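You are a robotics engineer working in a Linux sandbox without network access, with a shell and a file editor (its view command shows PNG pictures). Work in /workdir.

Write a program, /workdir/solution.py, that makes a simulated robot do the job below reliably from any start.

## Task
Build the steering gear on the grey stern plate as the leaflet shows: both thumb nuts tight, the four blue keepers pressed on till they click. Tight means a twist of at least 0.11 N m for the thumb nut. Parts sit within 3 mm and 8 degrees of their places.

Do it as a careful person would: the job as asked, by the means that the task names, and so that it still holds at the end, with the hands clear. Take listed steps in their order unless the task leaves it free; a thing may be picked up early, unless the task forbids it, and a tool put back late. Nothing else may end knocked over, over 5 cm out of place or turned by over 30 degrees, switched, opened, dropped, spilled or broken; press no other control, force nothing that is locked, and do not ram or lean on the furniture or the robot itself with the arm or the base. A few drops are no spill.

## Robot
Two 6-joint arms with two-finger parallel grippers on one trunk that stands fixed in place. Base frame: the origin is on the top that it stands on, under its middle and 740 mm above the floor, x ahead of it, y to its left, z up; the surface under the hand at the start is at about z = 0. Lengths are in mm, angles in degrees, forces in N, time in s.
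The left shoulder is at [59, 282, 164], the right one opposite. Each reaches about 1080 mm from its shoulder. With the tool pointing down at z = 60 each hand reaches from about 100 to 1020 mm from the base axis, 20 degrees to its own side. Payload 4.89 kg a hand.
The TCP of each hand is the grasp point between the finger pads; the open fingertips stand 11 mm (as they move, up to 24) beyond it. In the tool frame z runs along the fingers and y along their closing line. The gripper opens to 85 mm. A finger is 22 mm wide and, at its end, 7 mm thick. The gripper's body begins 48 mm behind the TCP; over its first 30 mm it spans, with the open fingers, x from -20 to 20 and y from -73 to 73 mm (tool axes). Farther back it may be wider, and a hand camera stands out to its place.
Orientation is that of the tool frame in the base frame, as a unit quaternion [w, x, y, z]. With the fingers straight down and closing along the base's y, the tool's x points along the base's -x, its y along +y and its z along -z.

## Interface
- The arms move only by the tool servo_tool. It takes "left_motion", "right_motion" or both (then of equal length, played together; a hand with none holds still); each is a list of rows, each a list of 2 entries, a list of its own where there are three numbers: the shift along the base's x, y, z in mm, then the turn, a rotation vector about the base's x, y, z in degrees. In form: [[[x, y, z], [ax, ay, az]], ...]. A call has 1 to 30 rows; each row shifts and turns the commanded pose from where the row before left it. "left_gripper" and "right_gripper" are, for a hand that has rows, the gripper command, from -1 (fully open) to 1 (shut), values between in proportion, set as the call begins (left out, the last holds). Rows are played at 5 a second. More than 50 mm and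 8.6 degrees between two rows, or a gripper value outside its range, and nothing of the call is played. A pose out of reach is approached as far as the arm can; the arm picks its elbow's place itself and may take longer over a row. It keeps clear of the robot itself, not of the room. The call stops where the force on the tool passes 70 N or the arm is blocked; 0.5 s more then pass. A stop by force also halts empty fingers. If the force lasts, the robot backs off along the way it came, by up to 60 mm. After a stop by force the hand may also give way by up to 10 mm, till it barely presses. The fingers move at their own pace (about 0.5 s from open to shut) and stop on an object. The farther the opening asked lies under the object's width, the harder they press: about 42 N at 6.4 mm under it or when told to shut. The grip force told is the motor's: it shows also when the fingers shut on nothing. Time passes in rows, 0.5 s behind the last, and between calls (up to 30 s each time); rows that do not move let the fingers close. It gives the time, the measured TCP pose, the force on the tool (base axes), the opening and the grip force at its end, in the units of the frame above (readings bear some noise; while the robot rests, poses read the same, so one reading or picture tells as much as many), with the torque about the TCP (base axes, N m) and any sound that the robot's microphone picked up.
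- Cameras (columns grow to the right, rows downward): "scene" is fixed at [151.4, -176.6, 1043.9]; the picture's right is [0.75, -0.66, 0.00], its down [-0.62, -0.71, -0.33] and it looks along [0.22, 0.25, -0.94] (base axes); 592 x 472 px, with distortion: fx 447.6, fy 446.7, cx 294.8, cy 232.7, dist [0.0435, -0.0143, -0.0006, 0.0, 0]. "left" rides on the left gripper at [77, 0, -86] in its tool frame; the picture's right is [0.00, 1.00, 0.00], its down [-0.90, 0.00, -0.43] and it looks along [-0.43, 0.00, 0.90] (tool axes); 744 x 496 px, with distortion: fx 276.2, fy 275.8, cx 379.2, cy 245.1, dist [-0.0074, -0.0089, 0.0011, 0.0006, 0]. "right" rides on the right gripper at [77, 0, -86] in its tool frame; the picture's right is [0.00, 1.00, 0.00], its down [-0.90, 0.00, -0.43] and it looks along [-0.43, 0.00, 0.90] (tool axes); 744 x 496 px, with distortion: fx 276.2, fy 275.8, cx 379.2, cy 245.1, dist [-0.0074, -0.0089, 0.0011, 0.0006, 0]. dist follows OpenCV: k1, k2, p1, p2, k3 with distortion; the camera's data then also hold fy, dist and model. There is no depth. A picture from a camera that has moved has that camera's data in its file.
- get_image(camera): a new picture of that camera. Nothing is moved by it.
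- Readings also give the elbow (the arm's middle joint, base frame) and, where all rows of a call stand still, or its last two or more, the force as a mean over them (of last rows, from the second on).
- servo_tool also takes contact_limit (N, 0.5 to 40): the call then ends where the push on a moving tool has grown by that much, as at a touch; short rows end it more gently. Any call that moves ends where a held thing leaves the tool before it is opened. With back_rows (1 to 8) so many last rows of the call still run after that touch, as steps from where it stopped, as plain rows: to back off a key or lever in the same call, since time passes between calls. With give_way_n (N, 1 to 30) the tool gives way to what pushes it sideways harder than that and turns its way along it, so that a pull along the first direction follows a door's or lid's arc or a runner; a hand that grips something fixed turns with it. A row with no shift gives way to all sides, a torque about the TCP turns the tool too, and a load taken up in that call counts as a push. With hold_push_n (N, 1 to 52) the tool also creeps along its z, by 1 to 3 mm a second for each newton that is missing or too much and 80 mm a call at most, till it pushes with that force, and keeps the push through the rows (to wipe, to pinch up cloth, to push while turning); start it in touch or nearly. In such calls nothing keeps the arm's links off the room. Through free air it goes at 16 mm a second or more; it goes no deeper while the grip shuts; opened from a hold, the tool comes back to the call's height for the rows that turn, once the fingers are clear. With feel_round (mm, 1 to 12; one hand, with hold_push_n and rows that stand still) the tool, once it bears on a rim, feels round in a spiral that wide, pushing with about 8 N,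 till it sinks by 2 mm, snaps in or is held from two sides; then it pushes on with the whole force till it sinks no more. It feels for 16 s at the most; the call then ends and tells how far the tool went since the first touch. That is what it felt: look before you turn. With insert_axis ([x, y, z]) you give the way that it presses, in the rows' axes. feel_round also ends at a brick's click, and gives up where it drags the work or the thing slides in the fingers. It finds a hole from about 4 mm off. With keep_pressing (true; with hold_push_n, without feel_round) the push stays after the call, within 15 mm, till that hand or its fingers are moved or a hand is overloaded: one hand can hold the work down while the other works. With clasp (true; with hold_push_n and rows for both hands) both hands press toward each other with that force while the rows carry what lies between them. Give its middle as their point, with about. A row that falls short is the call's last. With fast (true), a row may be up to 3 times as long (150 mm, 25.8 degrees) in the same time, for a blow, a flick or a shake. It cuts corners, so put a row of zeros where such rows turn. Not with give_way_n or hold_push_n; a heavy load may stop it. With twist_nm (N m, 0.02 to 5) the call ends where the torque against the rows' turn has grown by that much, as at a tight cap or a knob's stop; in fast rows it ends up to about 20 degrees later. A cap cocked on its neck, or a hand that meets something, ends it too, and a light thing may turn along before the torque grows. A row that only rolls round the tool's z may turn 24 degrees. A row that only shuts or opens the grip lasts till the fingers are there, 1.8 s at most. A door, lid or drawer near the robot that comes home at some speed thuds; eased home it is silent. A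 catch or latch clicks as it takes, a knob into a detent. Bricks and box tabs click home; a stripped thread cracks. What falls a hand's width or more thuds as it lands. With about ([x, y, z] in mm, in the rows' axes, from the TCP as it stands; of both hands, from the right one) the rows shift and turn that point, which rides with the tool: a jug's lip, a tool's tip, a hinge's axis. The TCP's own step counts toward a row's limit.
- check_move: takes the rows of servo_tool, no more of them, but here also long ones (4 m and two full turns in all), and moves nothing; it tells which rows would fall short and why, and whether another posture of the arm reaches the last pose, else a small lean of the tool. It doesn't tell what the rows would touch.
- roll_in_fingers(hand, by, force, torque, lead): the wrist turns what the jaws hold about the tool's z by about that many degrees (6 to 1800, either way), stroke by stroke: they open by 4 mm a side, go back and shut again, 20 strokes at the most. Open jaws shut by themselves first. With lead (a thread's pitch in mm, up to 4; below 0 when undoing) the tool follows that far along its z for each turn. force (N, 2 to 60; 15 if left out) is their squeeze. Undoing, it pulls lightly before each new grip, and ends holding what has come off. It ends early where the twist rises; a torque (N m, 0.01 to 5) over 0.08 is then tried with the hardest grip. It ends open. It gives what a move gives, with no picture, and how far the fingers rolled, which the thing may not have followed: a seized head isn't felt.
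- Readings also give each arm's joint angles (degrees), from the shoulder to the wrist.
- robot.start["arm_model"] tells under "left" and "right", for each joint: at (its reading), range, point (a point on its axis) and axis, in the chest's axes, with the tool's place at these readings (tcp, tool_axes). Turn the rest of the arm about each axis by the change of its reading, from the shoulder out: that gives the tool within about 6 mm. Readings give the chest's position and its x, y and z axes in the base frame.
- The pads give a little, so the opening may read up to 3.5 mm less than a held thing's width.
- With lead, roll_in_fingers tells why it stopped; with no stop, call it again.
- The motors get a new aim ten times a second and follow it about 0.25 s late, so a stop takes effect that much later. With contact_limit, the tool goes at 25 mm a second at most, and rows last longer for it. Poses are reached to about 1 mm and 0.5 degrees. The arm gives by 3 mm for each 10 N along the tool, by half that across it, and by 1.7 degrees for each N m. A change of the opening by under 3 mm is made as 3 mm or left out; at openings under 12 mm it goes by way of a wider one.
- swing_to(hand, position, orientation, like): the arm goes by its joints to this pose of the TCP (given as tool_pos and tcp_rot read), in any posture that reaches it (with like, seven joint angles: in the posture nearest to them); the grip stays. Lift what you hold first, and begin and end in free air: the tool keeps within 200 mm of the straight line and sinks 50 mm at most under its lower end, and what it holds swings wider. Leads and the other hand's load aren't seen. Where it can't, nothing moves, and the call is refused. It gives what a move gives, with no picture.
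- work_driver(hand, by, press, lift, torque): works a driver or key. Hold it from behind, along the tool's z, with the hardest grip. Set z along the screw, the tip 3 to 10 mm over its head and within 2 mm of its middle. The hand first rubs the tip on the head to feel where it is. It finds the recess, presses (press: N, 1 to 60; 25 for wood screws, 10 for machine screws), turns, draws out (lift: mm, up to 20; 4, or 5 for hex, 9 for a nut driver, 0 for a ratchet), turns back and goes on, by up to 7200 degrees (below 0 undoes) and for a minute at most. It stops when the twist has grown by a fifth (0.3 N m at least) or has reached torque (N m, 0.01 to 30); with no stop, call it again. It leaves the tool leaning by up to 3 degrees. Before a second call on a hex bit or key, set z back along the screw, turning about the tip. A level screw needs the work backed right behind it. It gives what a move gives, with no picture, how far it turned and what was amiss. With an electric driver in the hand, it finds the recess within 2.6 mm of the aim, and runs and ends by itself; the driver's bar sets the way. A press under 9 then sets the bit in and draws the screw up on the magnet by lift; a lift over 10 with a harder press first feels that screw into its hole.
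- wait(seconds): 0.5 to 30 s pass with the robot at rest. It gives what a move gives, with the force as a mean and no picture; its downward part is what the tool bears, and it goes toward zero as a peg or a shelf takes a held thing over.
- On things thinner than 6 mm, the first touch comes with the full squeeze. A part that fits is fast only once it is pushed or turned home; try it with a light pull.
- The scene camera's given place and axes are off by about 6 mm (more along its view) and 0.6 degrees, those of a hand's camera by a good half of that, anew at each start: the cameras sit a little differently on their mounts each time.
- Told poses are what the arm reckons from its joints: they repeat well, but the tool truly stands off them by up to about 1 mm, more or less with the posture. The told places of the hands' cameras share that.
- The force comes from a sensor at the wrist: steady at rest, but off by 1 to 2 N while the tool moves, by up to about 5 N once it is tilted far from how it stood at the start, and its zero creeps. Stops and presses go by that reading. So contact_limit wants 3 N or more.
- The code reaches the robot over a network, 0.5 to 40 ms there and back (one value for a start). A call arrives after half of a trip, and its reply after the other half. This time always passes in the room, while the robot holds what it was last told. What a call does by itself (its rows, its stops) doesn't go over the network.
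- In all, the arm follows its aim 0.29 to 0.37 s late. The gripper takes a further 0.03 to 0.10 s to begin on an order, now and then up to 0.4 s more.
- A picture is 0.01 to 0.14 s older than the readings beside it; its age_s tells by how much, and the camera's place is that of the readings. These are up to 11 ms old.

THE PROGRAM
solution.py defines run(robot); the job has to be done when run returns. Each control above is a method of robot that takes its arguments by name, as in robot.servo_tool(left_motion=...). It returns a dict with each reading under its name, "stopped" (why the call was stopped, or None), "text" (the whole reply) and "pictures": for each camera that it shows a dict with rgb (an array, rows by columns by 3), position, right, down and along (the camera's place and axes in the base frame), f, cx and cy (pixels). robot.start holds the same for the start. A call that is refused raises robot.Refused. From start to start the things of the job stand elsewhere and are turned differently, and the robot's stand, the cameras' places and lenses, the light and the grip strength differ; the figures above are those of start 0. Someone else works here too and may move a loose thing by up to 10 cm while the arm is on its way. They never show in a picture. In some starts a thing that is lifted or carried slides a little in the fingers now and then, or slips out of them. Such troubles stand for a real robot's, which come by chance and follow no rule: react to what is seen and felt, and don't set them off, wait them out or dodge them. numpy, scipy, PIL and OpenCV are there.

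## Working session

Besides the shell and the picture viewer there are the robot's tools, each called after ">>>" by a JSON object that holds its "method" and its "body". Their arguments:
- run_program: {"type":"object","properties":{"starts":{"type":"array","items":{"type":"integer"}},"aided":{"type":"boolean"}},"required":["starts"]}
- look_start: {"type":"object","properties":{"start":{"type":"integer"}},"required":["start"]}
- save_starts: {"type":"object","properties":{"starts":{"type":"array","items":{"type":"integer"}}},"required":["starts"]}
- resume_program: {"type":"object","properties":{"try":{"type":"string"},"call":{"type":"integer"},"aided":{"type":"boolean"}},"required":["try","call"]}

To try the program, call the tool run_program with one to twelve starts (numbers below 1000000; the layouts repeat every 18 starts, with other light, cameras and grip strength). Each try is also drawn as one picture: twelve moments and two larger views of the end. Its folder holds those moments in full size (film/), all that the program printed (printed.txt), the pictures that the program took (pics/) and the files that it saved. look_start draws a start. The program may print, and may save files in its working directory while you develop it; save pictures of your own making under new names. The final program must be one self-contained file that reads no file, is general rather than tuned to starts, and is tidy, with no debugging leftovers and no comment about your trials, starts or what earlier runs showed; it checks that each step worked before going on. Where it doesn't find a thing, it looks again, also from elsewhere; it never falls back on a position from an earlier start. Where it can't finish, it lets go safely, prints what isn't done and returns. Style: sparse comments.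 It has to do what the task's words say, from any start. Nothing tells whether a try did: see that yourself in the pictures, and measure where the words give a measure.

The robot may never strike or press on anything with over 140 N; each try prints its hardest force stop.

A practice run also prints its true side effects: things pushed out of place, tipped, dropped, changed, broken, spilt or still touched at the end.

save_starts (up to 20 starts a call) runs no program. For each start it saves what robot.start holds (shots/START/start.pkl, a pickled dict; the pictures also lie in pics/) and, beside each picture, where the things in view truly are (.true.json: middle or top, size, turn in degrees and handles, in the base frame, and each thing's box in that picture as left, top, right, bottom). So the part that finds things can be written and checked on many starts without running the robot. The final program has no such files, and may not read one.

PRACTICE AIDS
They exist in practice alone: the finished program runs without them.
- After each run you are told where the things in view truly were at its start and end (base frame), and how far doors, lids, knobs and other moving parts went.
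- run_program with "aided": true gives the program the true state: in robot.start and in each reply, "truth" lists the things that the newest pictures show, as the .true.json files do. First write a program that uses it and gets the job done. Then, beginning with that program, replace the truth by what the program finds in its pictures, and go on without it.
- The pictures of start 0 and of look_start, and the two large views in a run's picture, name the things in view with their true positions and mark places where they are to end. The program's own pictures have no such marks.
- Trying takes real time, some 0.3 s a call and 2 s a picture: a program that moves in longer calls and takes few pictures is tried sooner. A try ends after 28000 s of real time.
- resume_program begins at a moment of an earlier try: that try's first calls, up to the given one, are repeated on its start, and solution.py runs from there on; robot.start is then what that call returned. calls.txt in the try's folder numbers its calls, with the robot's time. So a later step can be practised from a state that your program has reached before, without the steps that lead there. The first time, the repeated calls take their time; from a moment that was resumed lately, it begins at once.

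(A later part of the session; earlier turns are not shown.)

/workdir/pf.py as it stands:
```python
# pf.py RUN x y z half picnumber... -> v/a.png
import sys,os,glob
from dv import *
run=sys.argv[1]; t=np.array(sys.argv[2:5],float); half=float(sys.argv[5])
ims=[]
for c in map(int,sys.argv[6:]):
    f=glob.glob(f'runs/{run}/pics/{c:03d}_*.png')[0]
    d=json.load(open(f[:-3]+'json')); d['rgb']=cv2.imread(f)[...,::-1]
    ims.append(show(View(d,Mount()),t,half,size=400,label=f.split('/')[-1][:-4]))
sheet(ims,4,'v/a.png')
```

>>> {"method": "run_program", "body": {"starts": [98,99,100,101,102,103,104,105,106]}}

```text
start 98: the program ran to its end; ended at 1809 s after 1364 calls; force stops 0; side effects: none; picture: runs/043_start98/film.png
truly, at the start (base frame, mm): steering servo middle [148.0, -32.0, 32.0], turned 73.0 degrees; rudder bush middle [366.0, 278.0, 14.0], turned 97.0 degrees; rudder bush middle [352.0, -379.0, 14.0], turned 16.0 degrees; red tiller middle [285.0, 264.0, 9.0], turned -122.0 degrees; green tiller middle [348.0, 21.0, 21.0], turned 0.0 degrees; servo horn middle [295.0, -268.0, 10.0], turned -116.0 degrees; tie bar middle [441.0, 22.0, 14.0], turned -95.0 degrees; drag link middle [405.0, 20.0, 15.0], turned -90.0 degrees; thumb nut middle [130.0, 258.0, 11.0], turned 77.0 degrees; thumb nut middle [298.0, -361.0, 11.0], turned -1.0 degrees; link keeper middle [153.0, 138.0, 7.0], turned 3.0 degrees; link keeper middle [131.0, 57.0, 7.0], turned -76.0 degrees; link keeper middle [431.0, -71.0, 7.0], turned 156.0 degrees; link keeper middle [183.0, -289.0, 7.0], turned 163.0 degrees; leaflet middle [614.0, -20.0, 133.0], turned -90.0 degrees; fore deck middle [485.0, 391.0, 9.0], turned -90.0 degrees
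truly, at the end (base frame, mm): steering servo middle [220.0, 60.0, 45.0], turned -90.0 degrees; rudder bush middle [320.0, 70.0, 50.0], turned 24.0 degrees; rudder bush middle [320.0, -30.0, 50.0], turned 63.0 degrees; red tiller middle [300.0, 70.0, 57.0], turned -91.0 degrees; green tiller middle [286.0, -29.0, 57.0], turned -90.0 degrees; servo horn middle [235.0, 46.0, 73.0], turned -90.0 degrees; tie bar middle [279.0, 20.0, 71.0], turned -90.0 degrees; drag link middle [250.0, 8.0, 70.0], turned -90.0 degrees; thumb nut middle [220.0, 19.0, 63.0], turned 74.0 degrees; thumb nut middle [220.0, 101.0, 63.0], turned 9.0 degrees; link keeper middle [249.0, -29.0, 79.0], turned 16.0 degrees; link keeper middle [279.0, -29.0, 80.0], turned -111.0 degrees; link keeper middle [279.0, 70.0, 80.0], turned -146.0 degrees; link keeper middle [251.0, 46.0, 80.0], turned 138.0 degrees; leaflet middle [614.0, -20.0, 133.0], turned -90.0 degrees; wheelhouse roof middle [230.0, 340.0, 12.0], turned -90.0 degrees
Trouble while trying to fit the nut: the left arm didn't arrive: stopped in row 8 (left hand): the held thing left the tool; the commanded pose is now the measured one
Trouble while trying to fit the tie bar: the right arm didn't arrive: stopped in row 3 (right hand): the held thing left the tool; the commanded pose is now the measured one
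Trouble while trying to press the keeper on: the keeper hasn't clicked on
The steering gear is built.

start 99: the program ran to its end; ended at 1915 s after 1408 calls; force stops 0; side effects: none; picture: runs/043_start99/film.png
truly, at the start (base frame, mm): steering servo middle [103.0, -106.0, 32.0], turned 79.0 degrees; rudder bush middle [262.0, 293.0, 18.0], turned -80.0 degrees; rudder bush middle [511.0, -166.0, 14.0], turned 138.0 degrees; red tiller middle [216.0, -26.0, 7.0], turned -62.0 degrees; green tiller middle [251.0, -102.0, 11.0], turned 25.0 degrees; servo horn middle [525.0, -287.0, 10.0], turned -130.0 degrees; tie bar middle [514.0, 75.0, 14.0], turned -87.0 degrees; drag link middle [455.0, 70.0, 15.0], turned -90.0 degrees; thumb nut middle [561.0, 282.0, 11.0], turned -48.0 degrees; thumb nut middle [357.0, -39.0, 12.0], turned 129.0 degrees; link keeper middle [205.0, 245.0, 7.0], turned -64.0 degrees; link keeper middle [415.0, 139.0, 7.0], turned -22.0 degrees; link keeper middle [440.0, -23.0, 7.0], turned -15.0 degrees; link keeper middle [423.0, 92.0, 7.0], turned -97.0 degrees; leaflet middle [647.0, 28.0, 133.0], turned -91.0 degrees; fore deck middle [535.0, 441.0, 9.0], turned -90.0 degrees
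truly, at the end (base frame, mm): steering servo middle [270.0, 110.0, 45.0], turned -90.0 degrees; rudder bush middle [370.0, 19.0, 50.0], turned -45.0 degrees; rudder bush middle [370.0, 120.0, 50.0], turned -158.0 degrees; red tiller middle [350.0, 119.0, 57.0], turned -90.0 degrees; green tiller middle [336.0, 19.0, 57.0], turned -90.0 degrees; servo horn middle [285.0, 96.0, 73.0], turned -90.0 degrees; tie bar middle [329.0, 69.0, 71.0], turned -90.0 degrees; drag link middle [300.0, 57.0, 70.0], turned -90.0 degrees; thumb nut middle [270.0, 69.0, 63.0], turned -106.0 degrees; thumb nut middle [270.0, 151.0, 63.0], turned 57.0 degrees; link keeper middle [299.0, 19.0, 79.0], turned -50.0 degrees; link keeper middle [301.0, 96.0, 80.0], turned -54.0 degrees; link keeper middle [329.0, 19.0, 80.0], turned 18.0 degrees; link keeper middle [329.0, 119.0, 80.0], turned -143.0 degrees; leaflet middle [647.0, 28.0, 133.0], turned -91.0 degrees; wheelhouse roof middle [280.0, 390.0, 12.0], turned -90.0 degrees
The steering gear is built.

start 100: the program ran to its end; ended at 1578 s after 1199 calls; force stops 0; side effects: none; picture: runs/043_start100/film.png
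truly, at the start (base frame, mm): steering servo middle [277.0, -365.0, 32.0], turned 175.0 degrees; rudder bush middle [136.0, 69.0, 14.0], turned -93.0 degrees; rudder bush middle [236.0, -34.0, 14.0], turned -107.0 degrees; red tiller middle [307.0, 258.0, 11.0], turned 20.0 degrees; green tiller middle [474.0, -73.0, 7.0], turned 126.0 degrees; servo horn middle [387.0, -319.0, 10.0], turned -144.0 degrees; tie bar middle [490.0, 105.0, 14.0], turned -91.0 degrees; drag link middle [455.0, 70.0, 15.0], turned -90.0 degrees; thumb nut middle [209.0, 196.0, 11.0], turned 116.0 degrees; thumb nut middle [153.0, -25.0, 11.0], turned -42.0 degrees; link keeper middle [326.0, 179.0, 7.0], turned -49.0 degrees; link keeper middle [443.0, 304.0, 7.0], turned -108.0 degrees; link keeper middle [131.0, -76.0, 7.0], turned 105.0 degrees; link keeper middle [465.0, 197.0, 7.0], turned 91.0 degrees; leaflet middle [664.0, 30.0, 133.0], turned -90.0 degrees; fore deck middle [535.0, 441.0, 9.0], turned -90.0 degrees
truly, at the end (base frame, mm): steering servo middle [270.0, 110.0, 45.0], turned -90.0 degrees; rudder bush middle [370.0, 20.0, 50.0], turned -112.0 degrees; rudder bush middle [370.0, 120.0, 50.0], turned -126.0 degrees; red tiller middle [350.0, 120.0, 57.0], turned -90.0 degrees; green tiller middle [335.0, 20.0, 57.0], turned -89.0 degrees; servo horn middle [284.0, 96.0, 73.0], turned -91.0 degrees; tie bar middle [329.0, 70.0, 71.0], turned -90.0 degrees; drag link middle [300.0, 57.0, 70.0], turned -90.0 degrees; thumb nut middle [270.0, 151.0, 63.0], turned 130.0 degrees; thumb nut middle [270.0, 69.0, 63.0], turned -37.0 degrees; link keeper middle [300.0, 95.0, 80.0], turned -90.0 degrees; link keeper middle [329.0, 120.0, 80.0], turned -138.0 degrees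; link keeper middle [299.0, 19.0, 79.0], turned 57.0 degrees; link keeper middle [329.0, 19.0, 80.0], turned 46.0 degrees; leaflet middle [664.0, 30.0, 133.0], turned -90.0 degrees; wheelhouse roof middle [280.0, 390.0, 12.0], turned -90.0 degrees
The steering gear is built.

start 101: the program ran to its end; ended at 1657 s after 1292 calls; force stops 0; side effects: none; picture: runs/043_start101/film.png
truly, at the start (base frame, mm): steering servo middle [319.0, -311.0, 32.0], turned 37.0 degrees; rudder bush middle [520.0, 296.0, 14.0], turned 161.0 degrees; rudder bush middle [202.0, -88.0, 14.0], turned -67.0 degrees; red tiller middle [341.0, 218.0, 11.0], turned 43.0 degrees; green tiller middle [291.0, -120.0, 11.0], turned 177.0 degrees; servo horn middle [210.0, 75.0, 10.0], turned 94.0 degrees; tie bar middle [496.0, 69.0, 14.0], turned -97.0 degrees; drag link middle [455.0, 70.0, 15.0], turned -90.0 degrees; thumb nut middle [232.0, 119.0, 12.0], turned -32.0 degrees; thumb nut middle [218.0, -187.0, 11.0], turned -65.0 degrees; link keeper middle [433.0, -13.0, 7.0], turned -171.0 degrees; link keeper middle [157.0, 48.0, 7.0], turned -9.0 degrees; link keeper middle [466.0, 257.0, 7.0], turned 171.0 degrees; link keeper middle [430.0, -244.0, 7.0], turned -121.0 degrees; leaflet middle [646.0, 31.0, 133.0], turned -93.0 degrees; aft deck middle [405.0, 445.0, 16.0], turned -90.0 degrees
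truly, at the end (base frame, mm): steering servo middle [270.0, 110.0, 45.0], turned -90.0 degrees; rudder bush middle [370.0, 119.0, 50.0], turned 130.0 degrees; rudder bush middle [370.0, 20.0, 50.0], turned -68.0 degrees; red tiller middle [350.0, 119.0, 57.0], turned -90.0 degrees; green tiller middle [336.0, 20.0, 57.0], turned -90.0 degrees; servo horn middle [285.0, 96.0, 73.0], turned -90.0 degrees; tie bar middle [329.0, 70.0, 71.0], turned -90.0 degrees; drag link middle [300.0, 58.0, 70.0], turned -90.0 degrees; thumb nut middle [270.0, 151.0, 63.0], turned -82.0 degrees; thumb nut middle [270.0, 69.0, 63.0], turned -146.0 degrees; link keeper middle [299.0, 20.0, 79.0], turned 147.0 degrees; link keeper middle [300.0, 95.0, 80.0], turned -39.0 degrees; link keeper middle [329.0, 119.0, 80.0], turned 130.0 degrees; link keeper middle [329.0, 20.0, 80.0], turned -73.0 degrees; leaflet middle [646.0, 31.0, 133.0], turned -93.0 degrees; wheelhouse roof middle [280.0, 390.0, 12.0], turned -90.0 degrees
Trouble while trying to fit the bush: the left arm didn't arrive: stopped in row 9 (left hand): the held thing left the tool; the commanded pose is now the measured one
The steering gear is built.

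start 102: the program ran to its end; ended at 1587 s after 1200 calls; force stops 0; side effects: none; picture: runs/043_start102/film.png
truly, at the start (base frame, mm): steering servo middle [519.0, -239.0, 32.0], turned 96.0 degrees; rudder bush middle [178.0, -21.0, 14.0], turned 5.0 degrees; rudder bush middle [492.0, -91.0, 14.0], turned 7.0 degrees; red tiller middle [411.0, 81.0, 13.0], turned -178.0 degrees; green tiller middle [419.0, -301.0, 7.0], turned 106.0 degrees; servo horn middle [342.0, -252.0, 10.0], turned -164.0 degrees; tie bar middle [505.0, 70.0, 14.0], turned -90.0 degrees; drag link middle [455.0, 70.0, 15.0], turned -90.0 degrees; thumb nut middle [115.0, 187.0, 11.0], turned -120.0 degrees; thumb nut middle [183.0, 94.0, 11.0], turned 133.0 degrees; link keeper middle [491.0, 156.0, 7.0], turned -105.0 degrees; link keeper middle [438.0, -2.0, 7.0], turned 68.0 degrees; link keeper middle [460.0, -50.0, 7.0], turned 112.0 degrees; link keeper middle [230.0, 27.0, 7.0], turned -13.0 degrees; leaflet middle [664.0, 30.0, 133.0], turned -90.0 degrees; fore deck middle [535.0, 441.0, 9.0], turned -90.0 degrees
truly, at the end (base frame, mm): steering servo middle [270.0, 110.0, 45.0], turned -90.0 degrees; rudder bush middle [370.0, 20.0, 50.0], turned 21.0 degrees; rudder bush middle [370.0, 120.0, 50.0], turned 5.0 degrees; red tiller middle [350.0, 120.0, 57.0], turned -91.0 degrees; green tiller middle [336.0, 21.0, 57.0], turned -91.0 degrees; servo horn middle [285.0, 96.0, 73.0], turned -90.0 degrees; tie bar middle [330.0, 71.0, 71.0], turned -90.0 degrees; drag link middle [300.0, 59.0, 70.0], turned -91.0 degrees; thumb nut middle [270.0, 151.0, 63.0], turned -109.0 degrees; thumb nut middle [270.0, 69.0, 63.0], turned 49.0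 degrees; link keeper middle [329.0, 121.0, 80.0], turned -133.0 degrees; link keeper middle [329.0, 21.0, 80.0], turned 23.0 degrees; link keeper middle [299.0, 21.0, 79.0], turned 156.0 degrees; link keeper middle [300.0, 97.0, 80.0], turned -20.0 degrees; leaflet middle [664.0, 30.0, 133.0], turned -90.0 degrees; wheelhouse roof middle [280.0, 390.0, 12.0], turned -90.0 degrees
The steering gear is built.

start 103: the program ran to its end; ended at 1761 s after 1279 calls; force stops 0; side effects: none; picture: runs/043_start103/film.png
truly, at the start (base frame, mm): steering servo middle [210.0, -315.0, 32.0], turned -102.0 degrees; rudder bush middle [227.0, 2.0, 14.0], turned 28.0 degrees; rudder bush middle [128.0, -213.0, 14.0], turned -55.0 degrees; red tiller middle [312.0, 215.0, 11.0], turned -179.0 degrees; green tiller middle [280.0, -160.0, 7.0], turned 3.0 degrees; servo horn middle [420.0, -20.0, 10.0], turned 132.0 degrees; tie bar middle [495.0, 72.0, 14.0], turned -83.0 degrees; drag link middle [455.0, 70.0, 15.0], turned -90.0 degrees; thumb nut middle [213.0, 162.0, 11.0], turned 47.0 degrees; thumb nut middle [497.0, -31.0, 11.0], turned 28.0 degrees; link keeper middle [423.0, 155.0, 7.0], turned 11.0 degrees; link keeper middle [372.0, 334.0, 7.0], turned 14.0 degrees; link keeper middle [469.0, -177.0, 7.0], turned 156.0 degrees; link keeper middle [475.0, -141.0, 7.0], turned 68.0 degrees; leaflet middle [664.0, 27.0, 133.0], turned -92.0 degrees
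truly, at the end (base frame, mm): steering servo middle [270.0, 110.0, 45.0], turned -91.0 degrees; rudder bush middle [371.0, 120.0, 50.0], turned 0.0 degrees; rudder bush middle [371.0, 20.0, 50.0], turned -85.0 degrees; red tiller middle [351.0, 120.0, 57.0], turned -90.0 degrees; green tiller middle [336.0, 21.0, 57.0], turned -91.0 degrees; servo horn middle [285.0, 96.0, 73.0], turned -90.0 degrees; tie bar middle [330.0, 71.0, 71.0], turned -91.0 degrees; drag link middle [300.0, 59.0, 70.0], turned -90.0 degrees; thumb nut middle [270.0, 151.0, 63.0], turned -19.0 degrees; thumb nut middle [270.0, 69.0, 63.0], turned 63.0 degrees; link keeper middle [331.0, 120.0, 81.0], turned -20.0 degrees; link keeper middle [300.0, 96.0, 80.0], turned 3.0 degrees; link keeper middle [329.0, 21.0, 80.0], turned -154.0 degrees; link keeper middle [299.0, 22.0, 79.0], turned 125.0 degrees; leaflet middle [664.0, 27.0, 133.0], turned -92.0 degrees; wheelhouse roof middle [280.0, 390.0, 12.0], turned -90.0 degrees
The steering gear is built.

start 104: the program ran to its end; ended at 1777 s after 1317 calls; force stops 0; side effects: none; picture: runs/043_start104/film.png
truly, at the start (base frame, mm): steering servo middle [186.0, -263.0, 32.0], turned -175.0 degrees; rudder bush middle [508.0, 186.0, 14.0], turned -6.0 degrees; rudder bush middle [219.0, -6.0, 14.0], turned -81.0 degrees; red tiller middle [452.0, 248.0, 7.0], turned -177.0 degrees; green tiller middle [422.0, -59.0, 9.0], turned -90.0 degrees; servo horn middle [177.0, -145.0, 10.0], turned 72.0 degrees; tie bar middle [495.0, 77.0, 14.0], turned -90.0 degrees; drag link middle [459.0, 64.0, 14.0], turned -89.0 degrees; thumb nut middle [209.0, 227.0, 11.0], turned -167.0 degrees; thumb nut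 middle [540.0, -245.0, 11.0], turned 69.0 degrees; link keeper middle [133.0, 104.0, 7.0], turned 127.0 degrees; link keeper middle [398.0, 177.0, 7.0], turned 42.0 degrees; link keeper middle [503.0, -56.0, 7.0], turned -81.0 degrees; link keeper middle [355.0, -212.0, 7.0], turned -162.0 degrees; leaflet middle [658.0, 19.0, 133.0], turned -88.0 degrees; fore deck middle [535.0, 441.0, 9.0], turned -90.0 degrees
truly, at the end (base frame, mm): steering servo middle [270.0, 110.0, 45.0], turned -90.0 degrees; rudder bush middle [370.0, 120.0, 50.0], turned -39.0 degrees; rudder bush middle [371.0, 20.0, 50.0], turned -90.0 degrees; red tiller middle [350.0, 119.0, 57.0], turned -89.0 degrees; green tiller middle [336.0, 20.0, 57.0], turned -90.0 degrees; servo horn middle [285.0, 96.0, 73.0], turned -90.0 degrees; tie bar middle [329.0, 70.0, 71.0], turned -90.0 degrees; drag link middle [300.0, 58.0, 70.0], turned -91.0 degrees; thumb nut middle [270.0, 151.0, 63.0], turned -166.0 degrees; thumb nut middle [270.0, 69.0, 63.0], turned 110.0 degrees; link keeper middle [300.0, 20.0, 79.0], turned 93.0 degrees; link keeper middle [329.0, 119.0, 80.0], turned -27.0 degrees; link keeper middle [330.0, 20.0, 80.0], turned -47.0 degrees; link keeper middle [301.0, 96.0, 80.0], turned -125.0 degrees; leaflet middle [658.0, 19.0, 133.0], turned -88.0 degrees; wheelhouse roof middle [280.0, 390.0, 12.0], turned -90.0 degrees
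The steering gear is built.

start 105: the program ran to its end; ended at 2593 s after 1902 calls; force stops 0; side effects: none; picture: runs/043_start105/film.png
truly, at the start (base frame, mm): steering servo middle [156.0, -142.0, 32.0], turned -84.0 degrees; rudder bush middle [317.0, 213.0, 18.0], turned 162.0 degrees; rudder bush middle [353.0, -262.0, 14.0], turned 23.0 degrees; red tiller middle [165.0, 25.0, 9.0], turned -22.0 degrees; green tiller middle [266.0, -79.0, 13.0], turned 76.0 degrees; servo horn middle [109.0, -182.0, 10.0], turned 174.0 degrees; tie bar middle [484.0, -36.0, 3.0], turned -90.0 degrees; drag link middle [405.0, 20.0, 15.0], turned -90.0 degrees; thumb nut middle [555.0, 226.0, 11.0], turned 155.0 degrees; thumb nut middle [257.0, 131.0, 12.0], turned -173.0 degrees; link keeper middle [410.0, 285.0, 7.0], turned 94.0 degrees; link keeper middle [410.0, 120.0, 7.0], turned 166.0 degrees; link keeper middle [340.0, -403.0, 7.0], turned -142.0 degrees; link keeper middle [431.0, -245.0, 7.0], turned 12.0 degrees; leaflet middle [609.0, -36.0, 133.0], turned -91.0 degrees
truly, at the end (base frame, mm): steering servo middle [220.0, 60.0, 45.0], turned -90.0 degrees; rudder bush middle [320.0, 70.0, 50.0], turned 139.0 degrees; rudder bush middle [320.0, -30.0, 50.0], turned -69.0 degrees; red tiller middle [300.0, 70.0, 57.0], turned -90.0 degrees; green tiller middle [286.0, -30.0, 57.0], turned -90.0 degrees; servo horn middle [235.0, 46.0, 73.0], turned -89.0 degrees; tie bar middle [279.0, 20.0, 71.0], turned -90.0 degrees; drag link middle [250.0, 8.0, 70.0], turned -90.0 degrees; thumb nut middle [220.0, 19.0, 63.0], turned -36.0 degrees; thumb nut middle [220.0, 101.0, 63.0], turned 104.0 degrees; link keeper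 middle [279.0, -30.0, 80.0], turned 42.0 degrees; link keeper middle [279.0, 70.0, 80.0], turned 126.0 degrees; link keeper middle [249.0, -30.0, 79.0], turned -101.0 degrees; link keeper middle [251.0, 46.0, 80.0], turned 118.0 degrees; leaflet middle [609.0, -36.0, 133.0], turned -91.0 degrees; wheelhouse roof middle [230.0, 340.0, 12.0], turned -90.0 degrees
Trouble while trying to fit the green tiller: the green tiller doesn't sit well in the fingers
Trouble while trying to fit the green tiller: the green tiller doesn't sit well in the fingers
Trouble while trying to fit the green tiller: the right arm didn't arrive: stopped in row 12 (right hand): the held thing left the tool; the commanded pose is now the measured one
Trouble while trying to fit the green tiller: the right arm didn't arrive: stopped in row 23 (right hand): the held thing left the tool; the commanded pose is now the measured one
Trouble while trying to fit the keeper: the right arm didn't arrive: stopped in row 3 (right hand): the held thing left the tool; the commanded pose is now the measured one
The steering gear is built.

start 106: the program ran to its end; ended at 1857 s after 1360 calls; force stops 0; side effects: none; picture: runs/043_start106/film.png
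truly, at the start (base frame, mm): steering servo middle [73.0, -82.0, 32.0], turned -8.0 degrees; rudder bush middle [214.0, -35.0, 14.0], turned 6.0 degrees; rudder bush middle [330.0, -307.0, 14.0], turned -39.0 degrees; red tiller middle [445.0, -167.0, 7.0], turned 114.0 degrees; green tiller middle [511.0, -283.0, 7.0], turned -28.0 degrees; servo horn middle [475.0, -328.0, 10.0], turned -19.0 degrees; tie bar middle [496.0, -36.0, 14.0], turned -85.0 degrees; drag link middle [455.0, -30.0, 15.0], turned -90.0 degrees; thumb nut middle [153.0, 46.0, 11.0], turned 114.0 degrees; thumb nut middle [414.0, -338.0, 11.0], turned 32.0 degrees; link keeper middle [194.0, 153.0, 7.0], turned 21.0 degrees; link keeper middle [116.0, 138.0, 7.0], turned 46.0 degrees; link keeper middle [297.0, 86.0, 7.0], turned -57.0 degrees; link keeper middle [200.0, -316.0, 7.0], turned 1.0 degrees; leaflet middle [642.0, -3.0, 133.0], turned -89.0 degrees
truly, at the end (base frame, mm): steering servo middle [270.0, 10.0, 45.0], turned -90.0 degrees; rudder bush middle [370.0, 20.0, 50.0], turned 47.0 degrees; rudder bush middle [370.0, -80.0, 50.0], turned 16.0 degrees; red tiller middle [350.0, 21.0, 57.0], turned -91.0 degrees; green tiller middle [336.0, -80.0, 57.0], turned -90.0 degrees; servo horn middle [285.0, -4.0, 73.0], turned -90.0 degrees; tie bar middle [329.0, -29.0, 71.0], turned -90.0 degrees; drag link middle [300.0, -42.0, 70.0], turned -91.0 degrees; thumb nut middle [270.0, 51.0, 63.0], turned 59.0 degrees; thumb nut middle [270.0, -31.0, 63.0], turned 103.0 degrees; link keeper middle [299.0, -80.0, 79.0], turned -41.0 degrees; link keeper middle [301.0, -4.0, 80.0], turned -125.0 degrees; link keeper middle [329.0, 21.0, 80.0], turned -93.0 degrees; link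 keeper middle [329.0, -80.0, 80.0], turned 56.0 degrees; aft deck middle [405.0, 345.0, 16.0], turned -90.0 degrees; fore deck middle [535.0, 341.0, 9.0], turned -90.0 degrees
Trouble while trying to fit the keeper: the keeper isn't in the fingers
The steering gear is built.
```

```bash
cd /workdir && export OMP_NUM_THREADS=1 && ls runs/043_start103/pics | grep png | sed 's/.png//' | sort -n | tail -62 | tr '\n' ' '; echo; ls runs/043_start102/pics | grep png | sed 's/.png//' | sort -n | tail -40 | tr '\n' ' '
```

```text
926_left 928_right 943_left 947_left 951_left 957_left 964_right 967_right 984_left 986_right 989_left 991_right 994_left 996_right 1003_left 1005_right 1010_left 1012_right 1020_left 1023_left 1040_left 1042_right 1045_left 1047_right 1054_left 1056_right 1061_left 1063_right 1074_left 1076_right 1106_left 1108_right 1117_left 1119_right 1143_left 1145_right 1159_left 1163_left 1167_left 1172_left 1181_left 1183_right 1211_left 1213_right 1222_left 1224_right 1251_left 1253_right 1257_left 1263_left 1267_left 1272_left 1285_left 1289_left 1293_left 1298_left 1305_left 1308_left 1322_left 1326_left 1330_left 1335_left 
980_left 982_right 988_left 990_right 995_left 997_right 1006_left 1009_left 1024_left 1026_right 1030_left 1032_right 1039_left 1041_right 1046_left 1048_right 1059_left 1061_right 1089_left 1091_right 1102_left 1104_right 1127_left 1129_right 1140_left 1142_right 1170_left 1172_right 1181_left 1183_right 1210_left 1212_right 1216_left 1223_left 1227_left 1232_left 1244_left 1248_left 1252_left 1257_left 
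```

```bash
cd /workdir && export OMP_NUM_THREADS=1 && python3 pf.py 043_start103 315 70 78 75 1074 1076 1106 1108 1143 1145 1181 1183 1222 1224 1251 1253 2>&1 | tail -3
```

```text
(no output)
```

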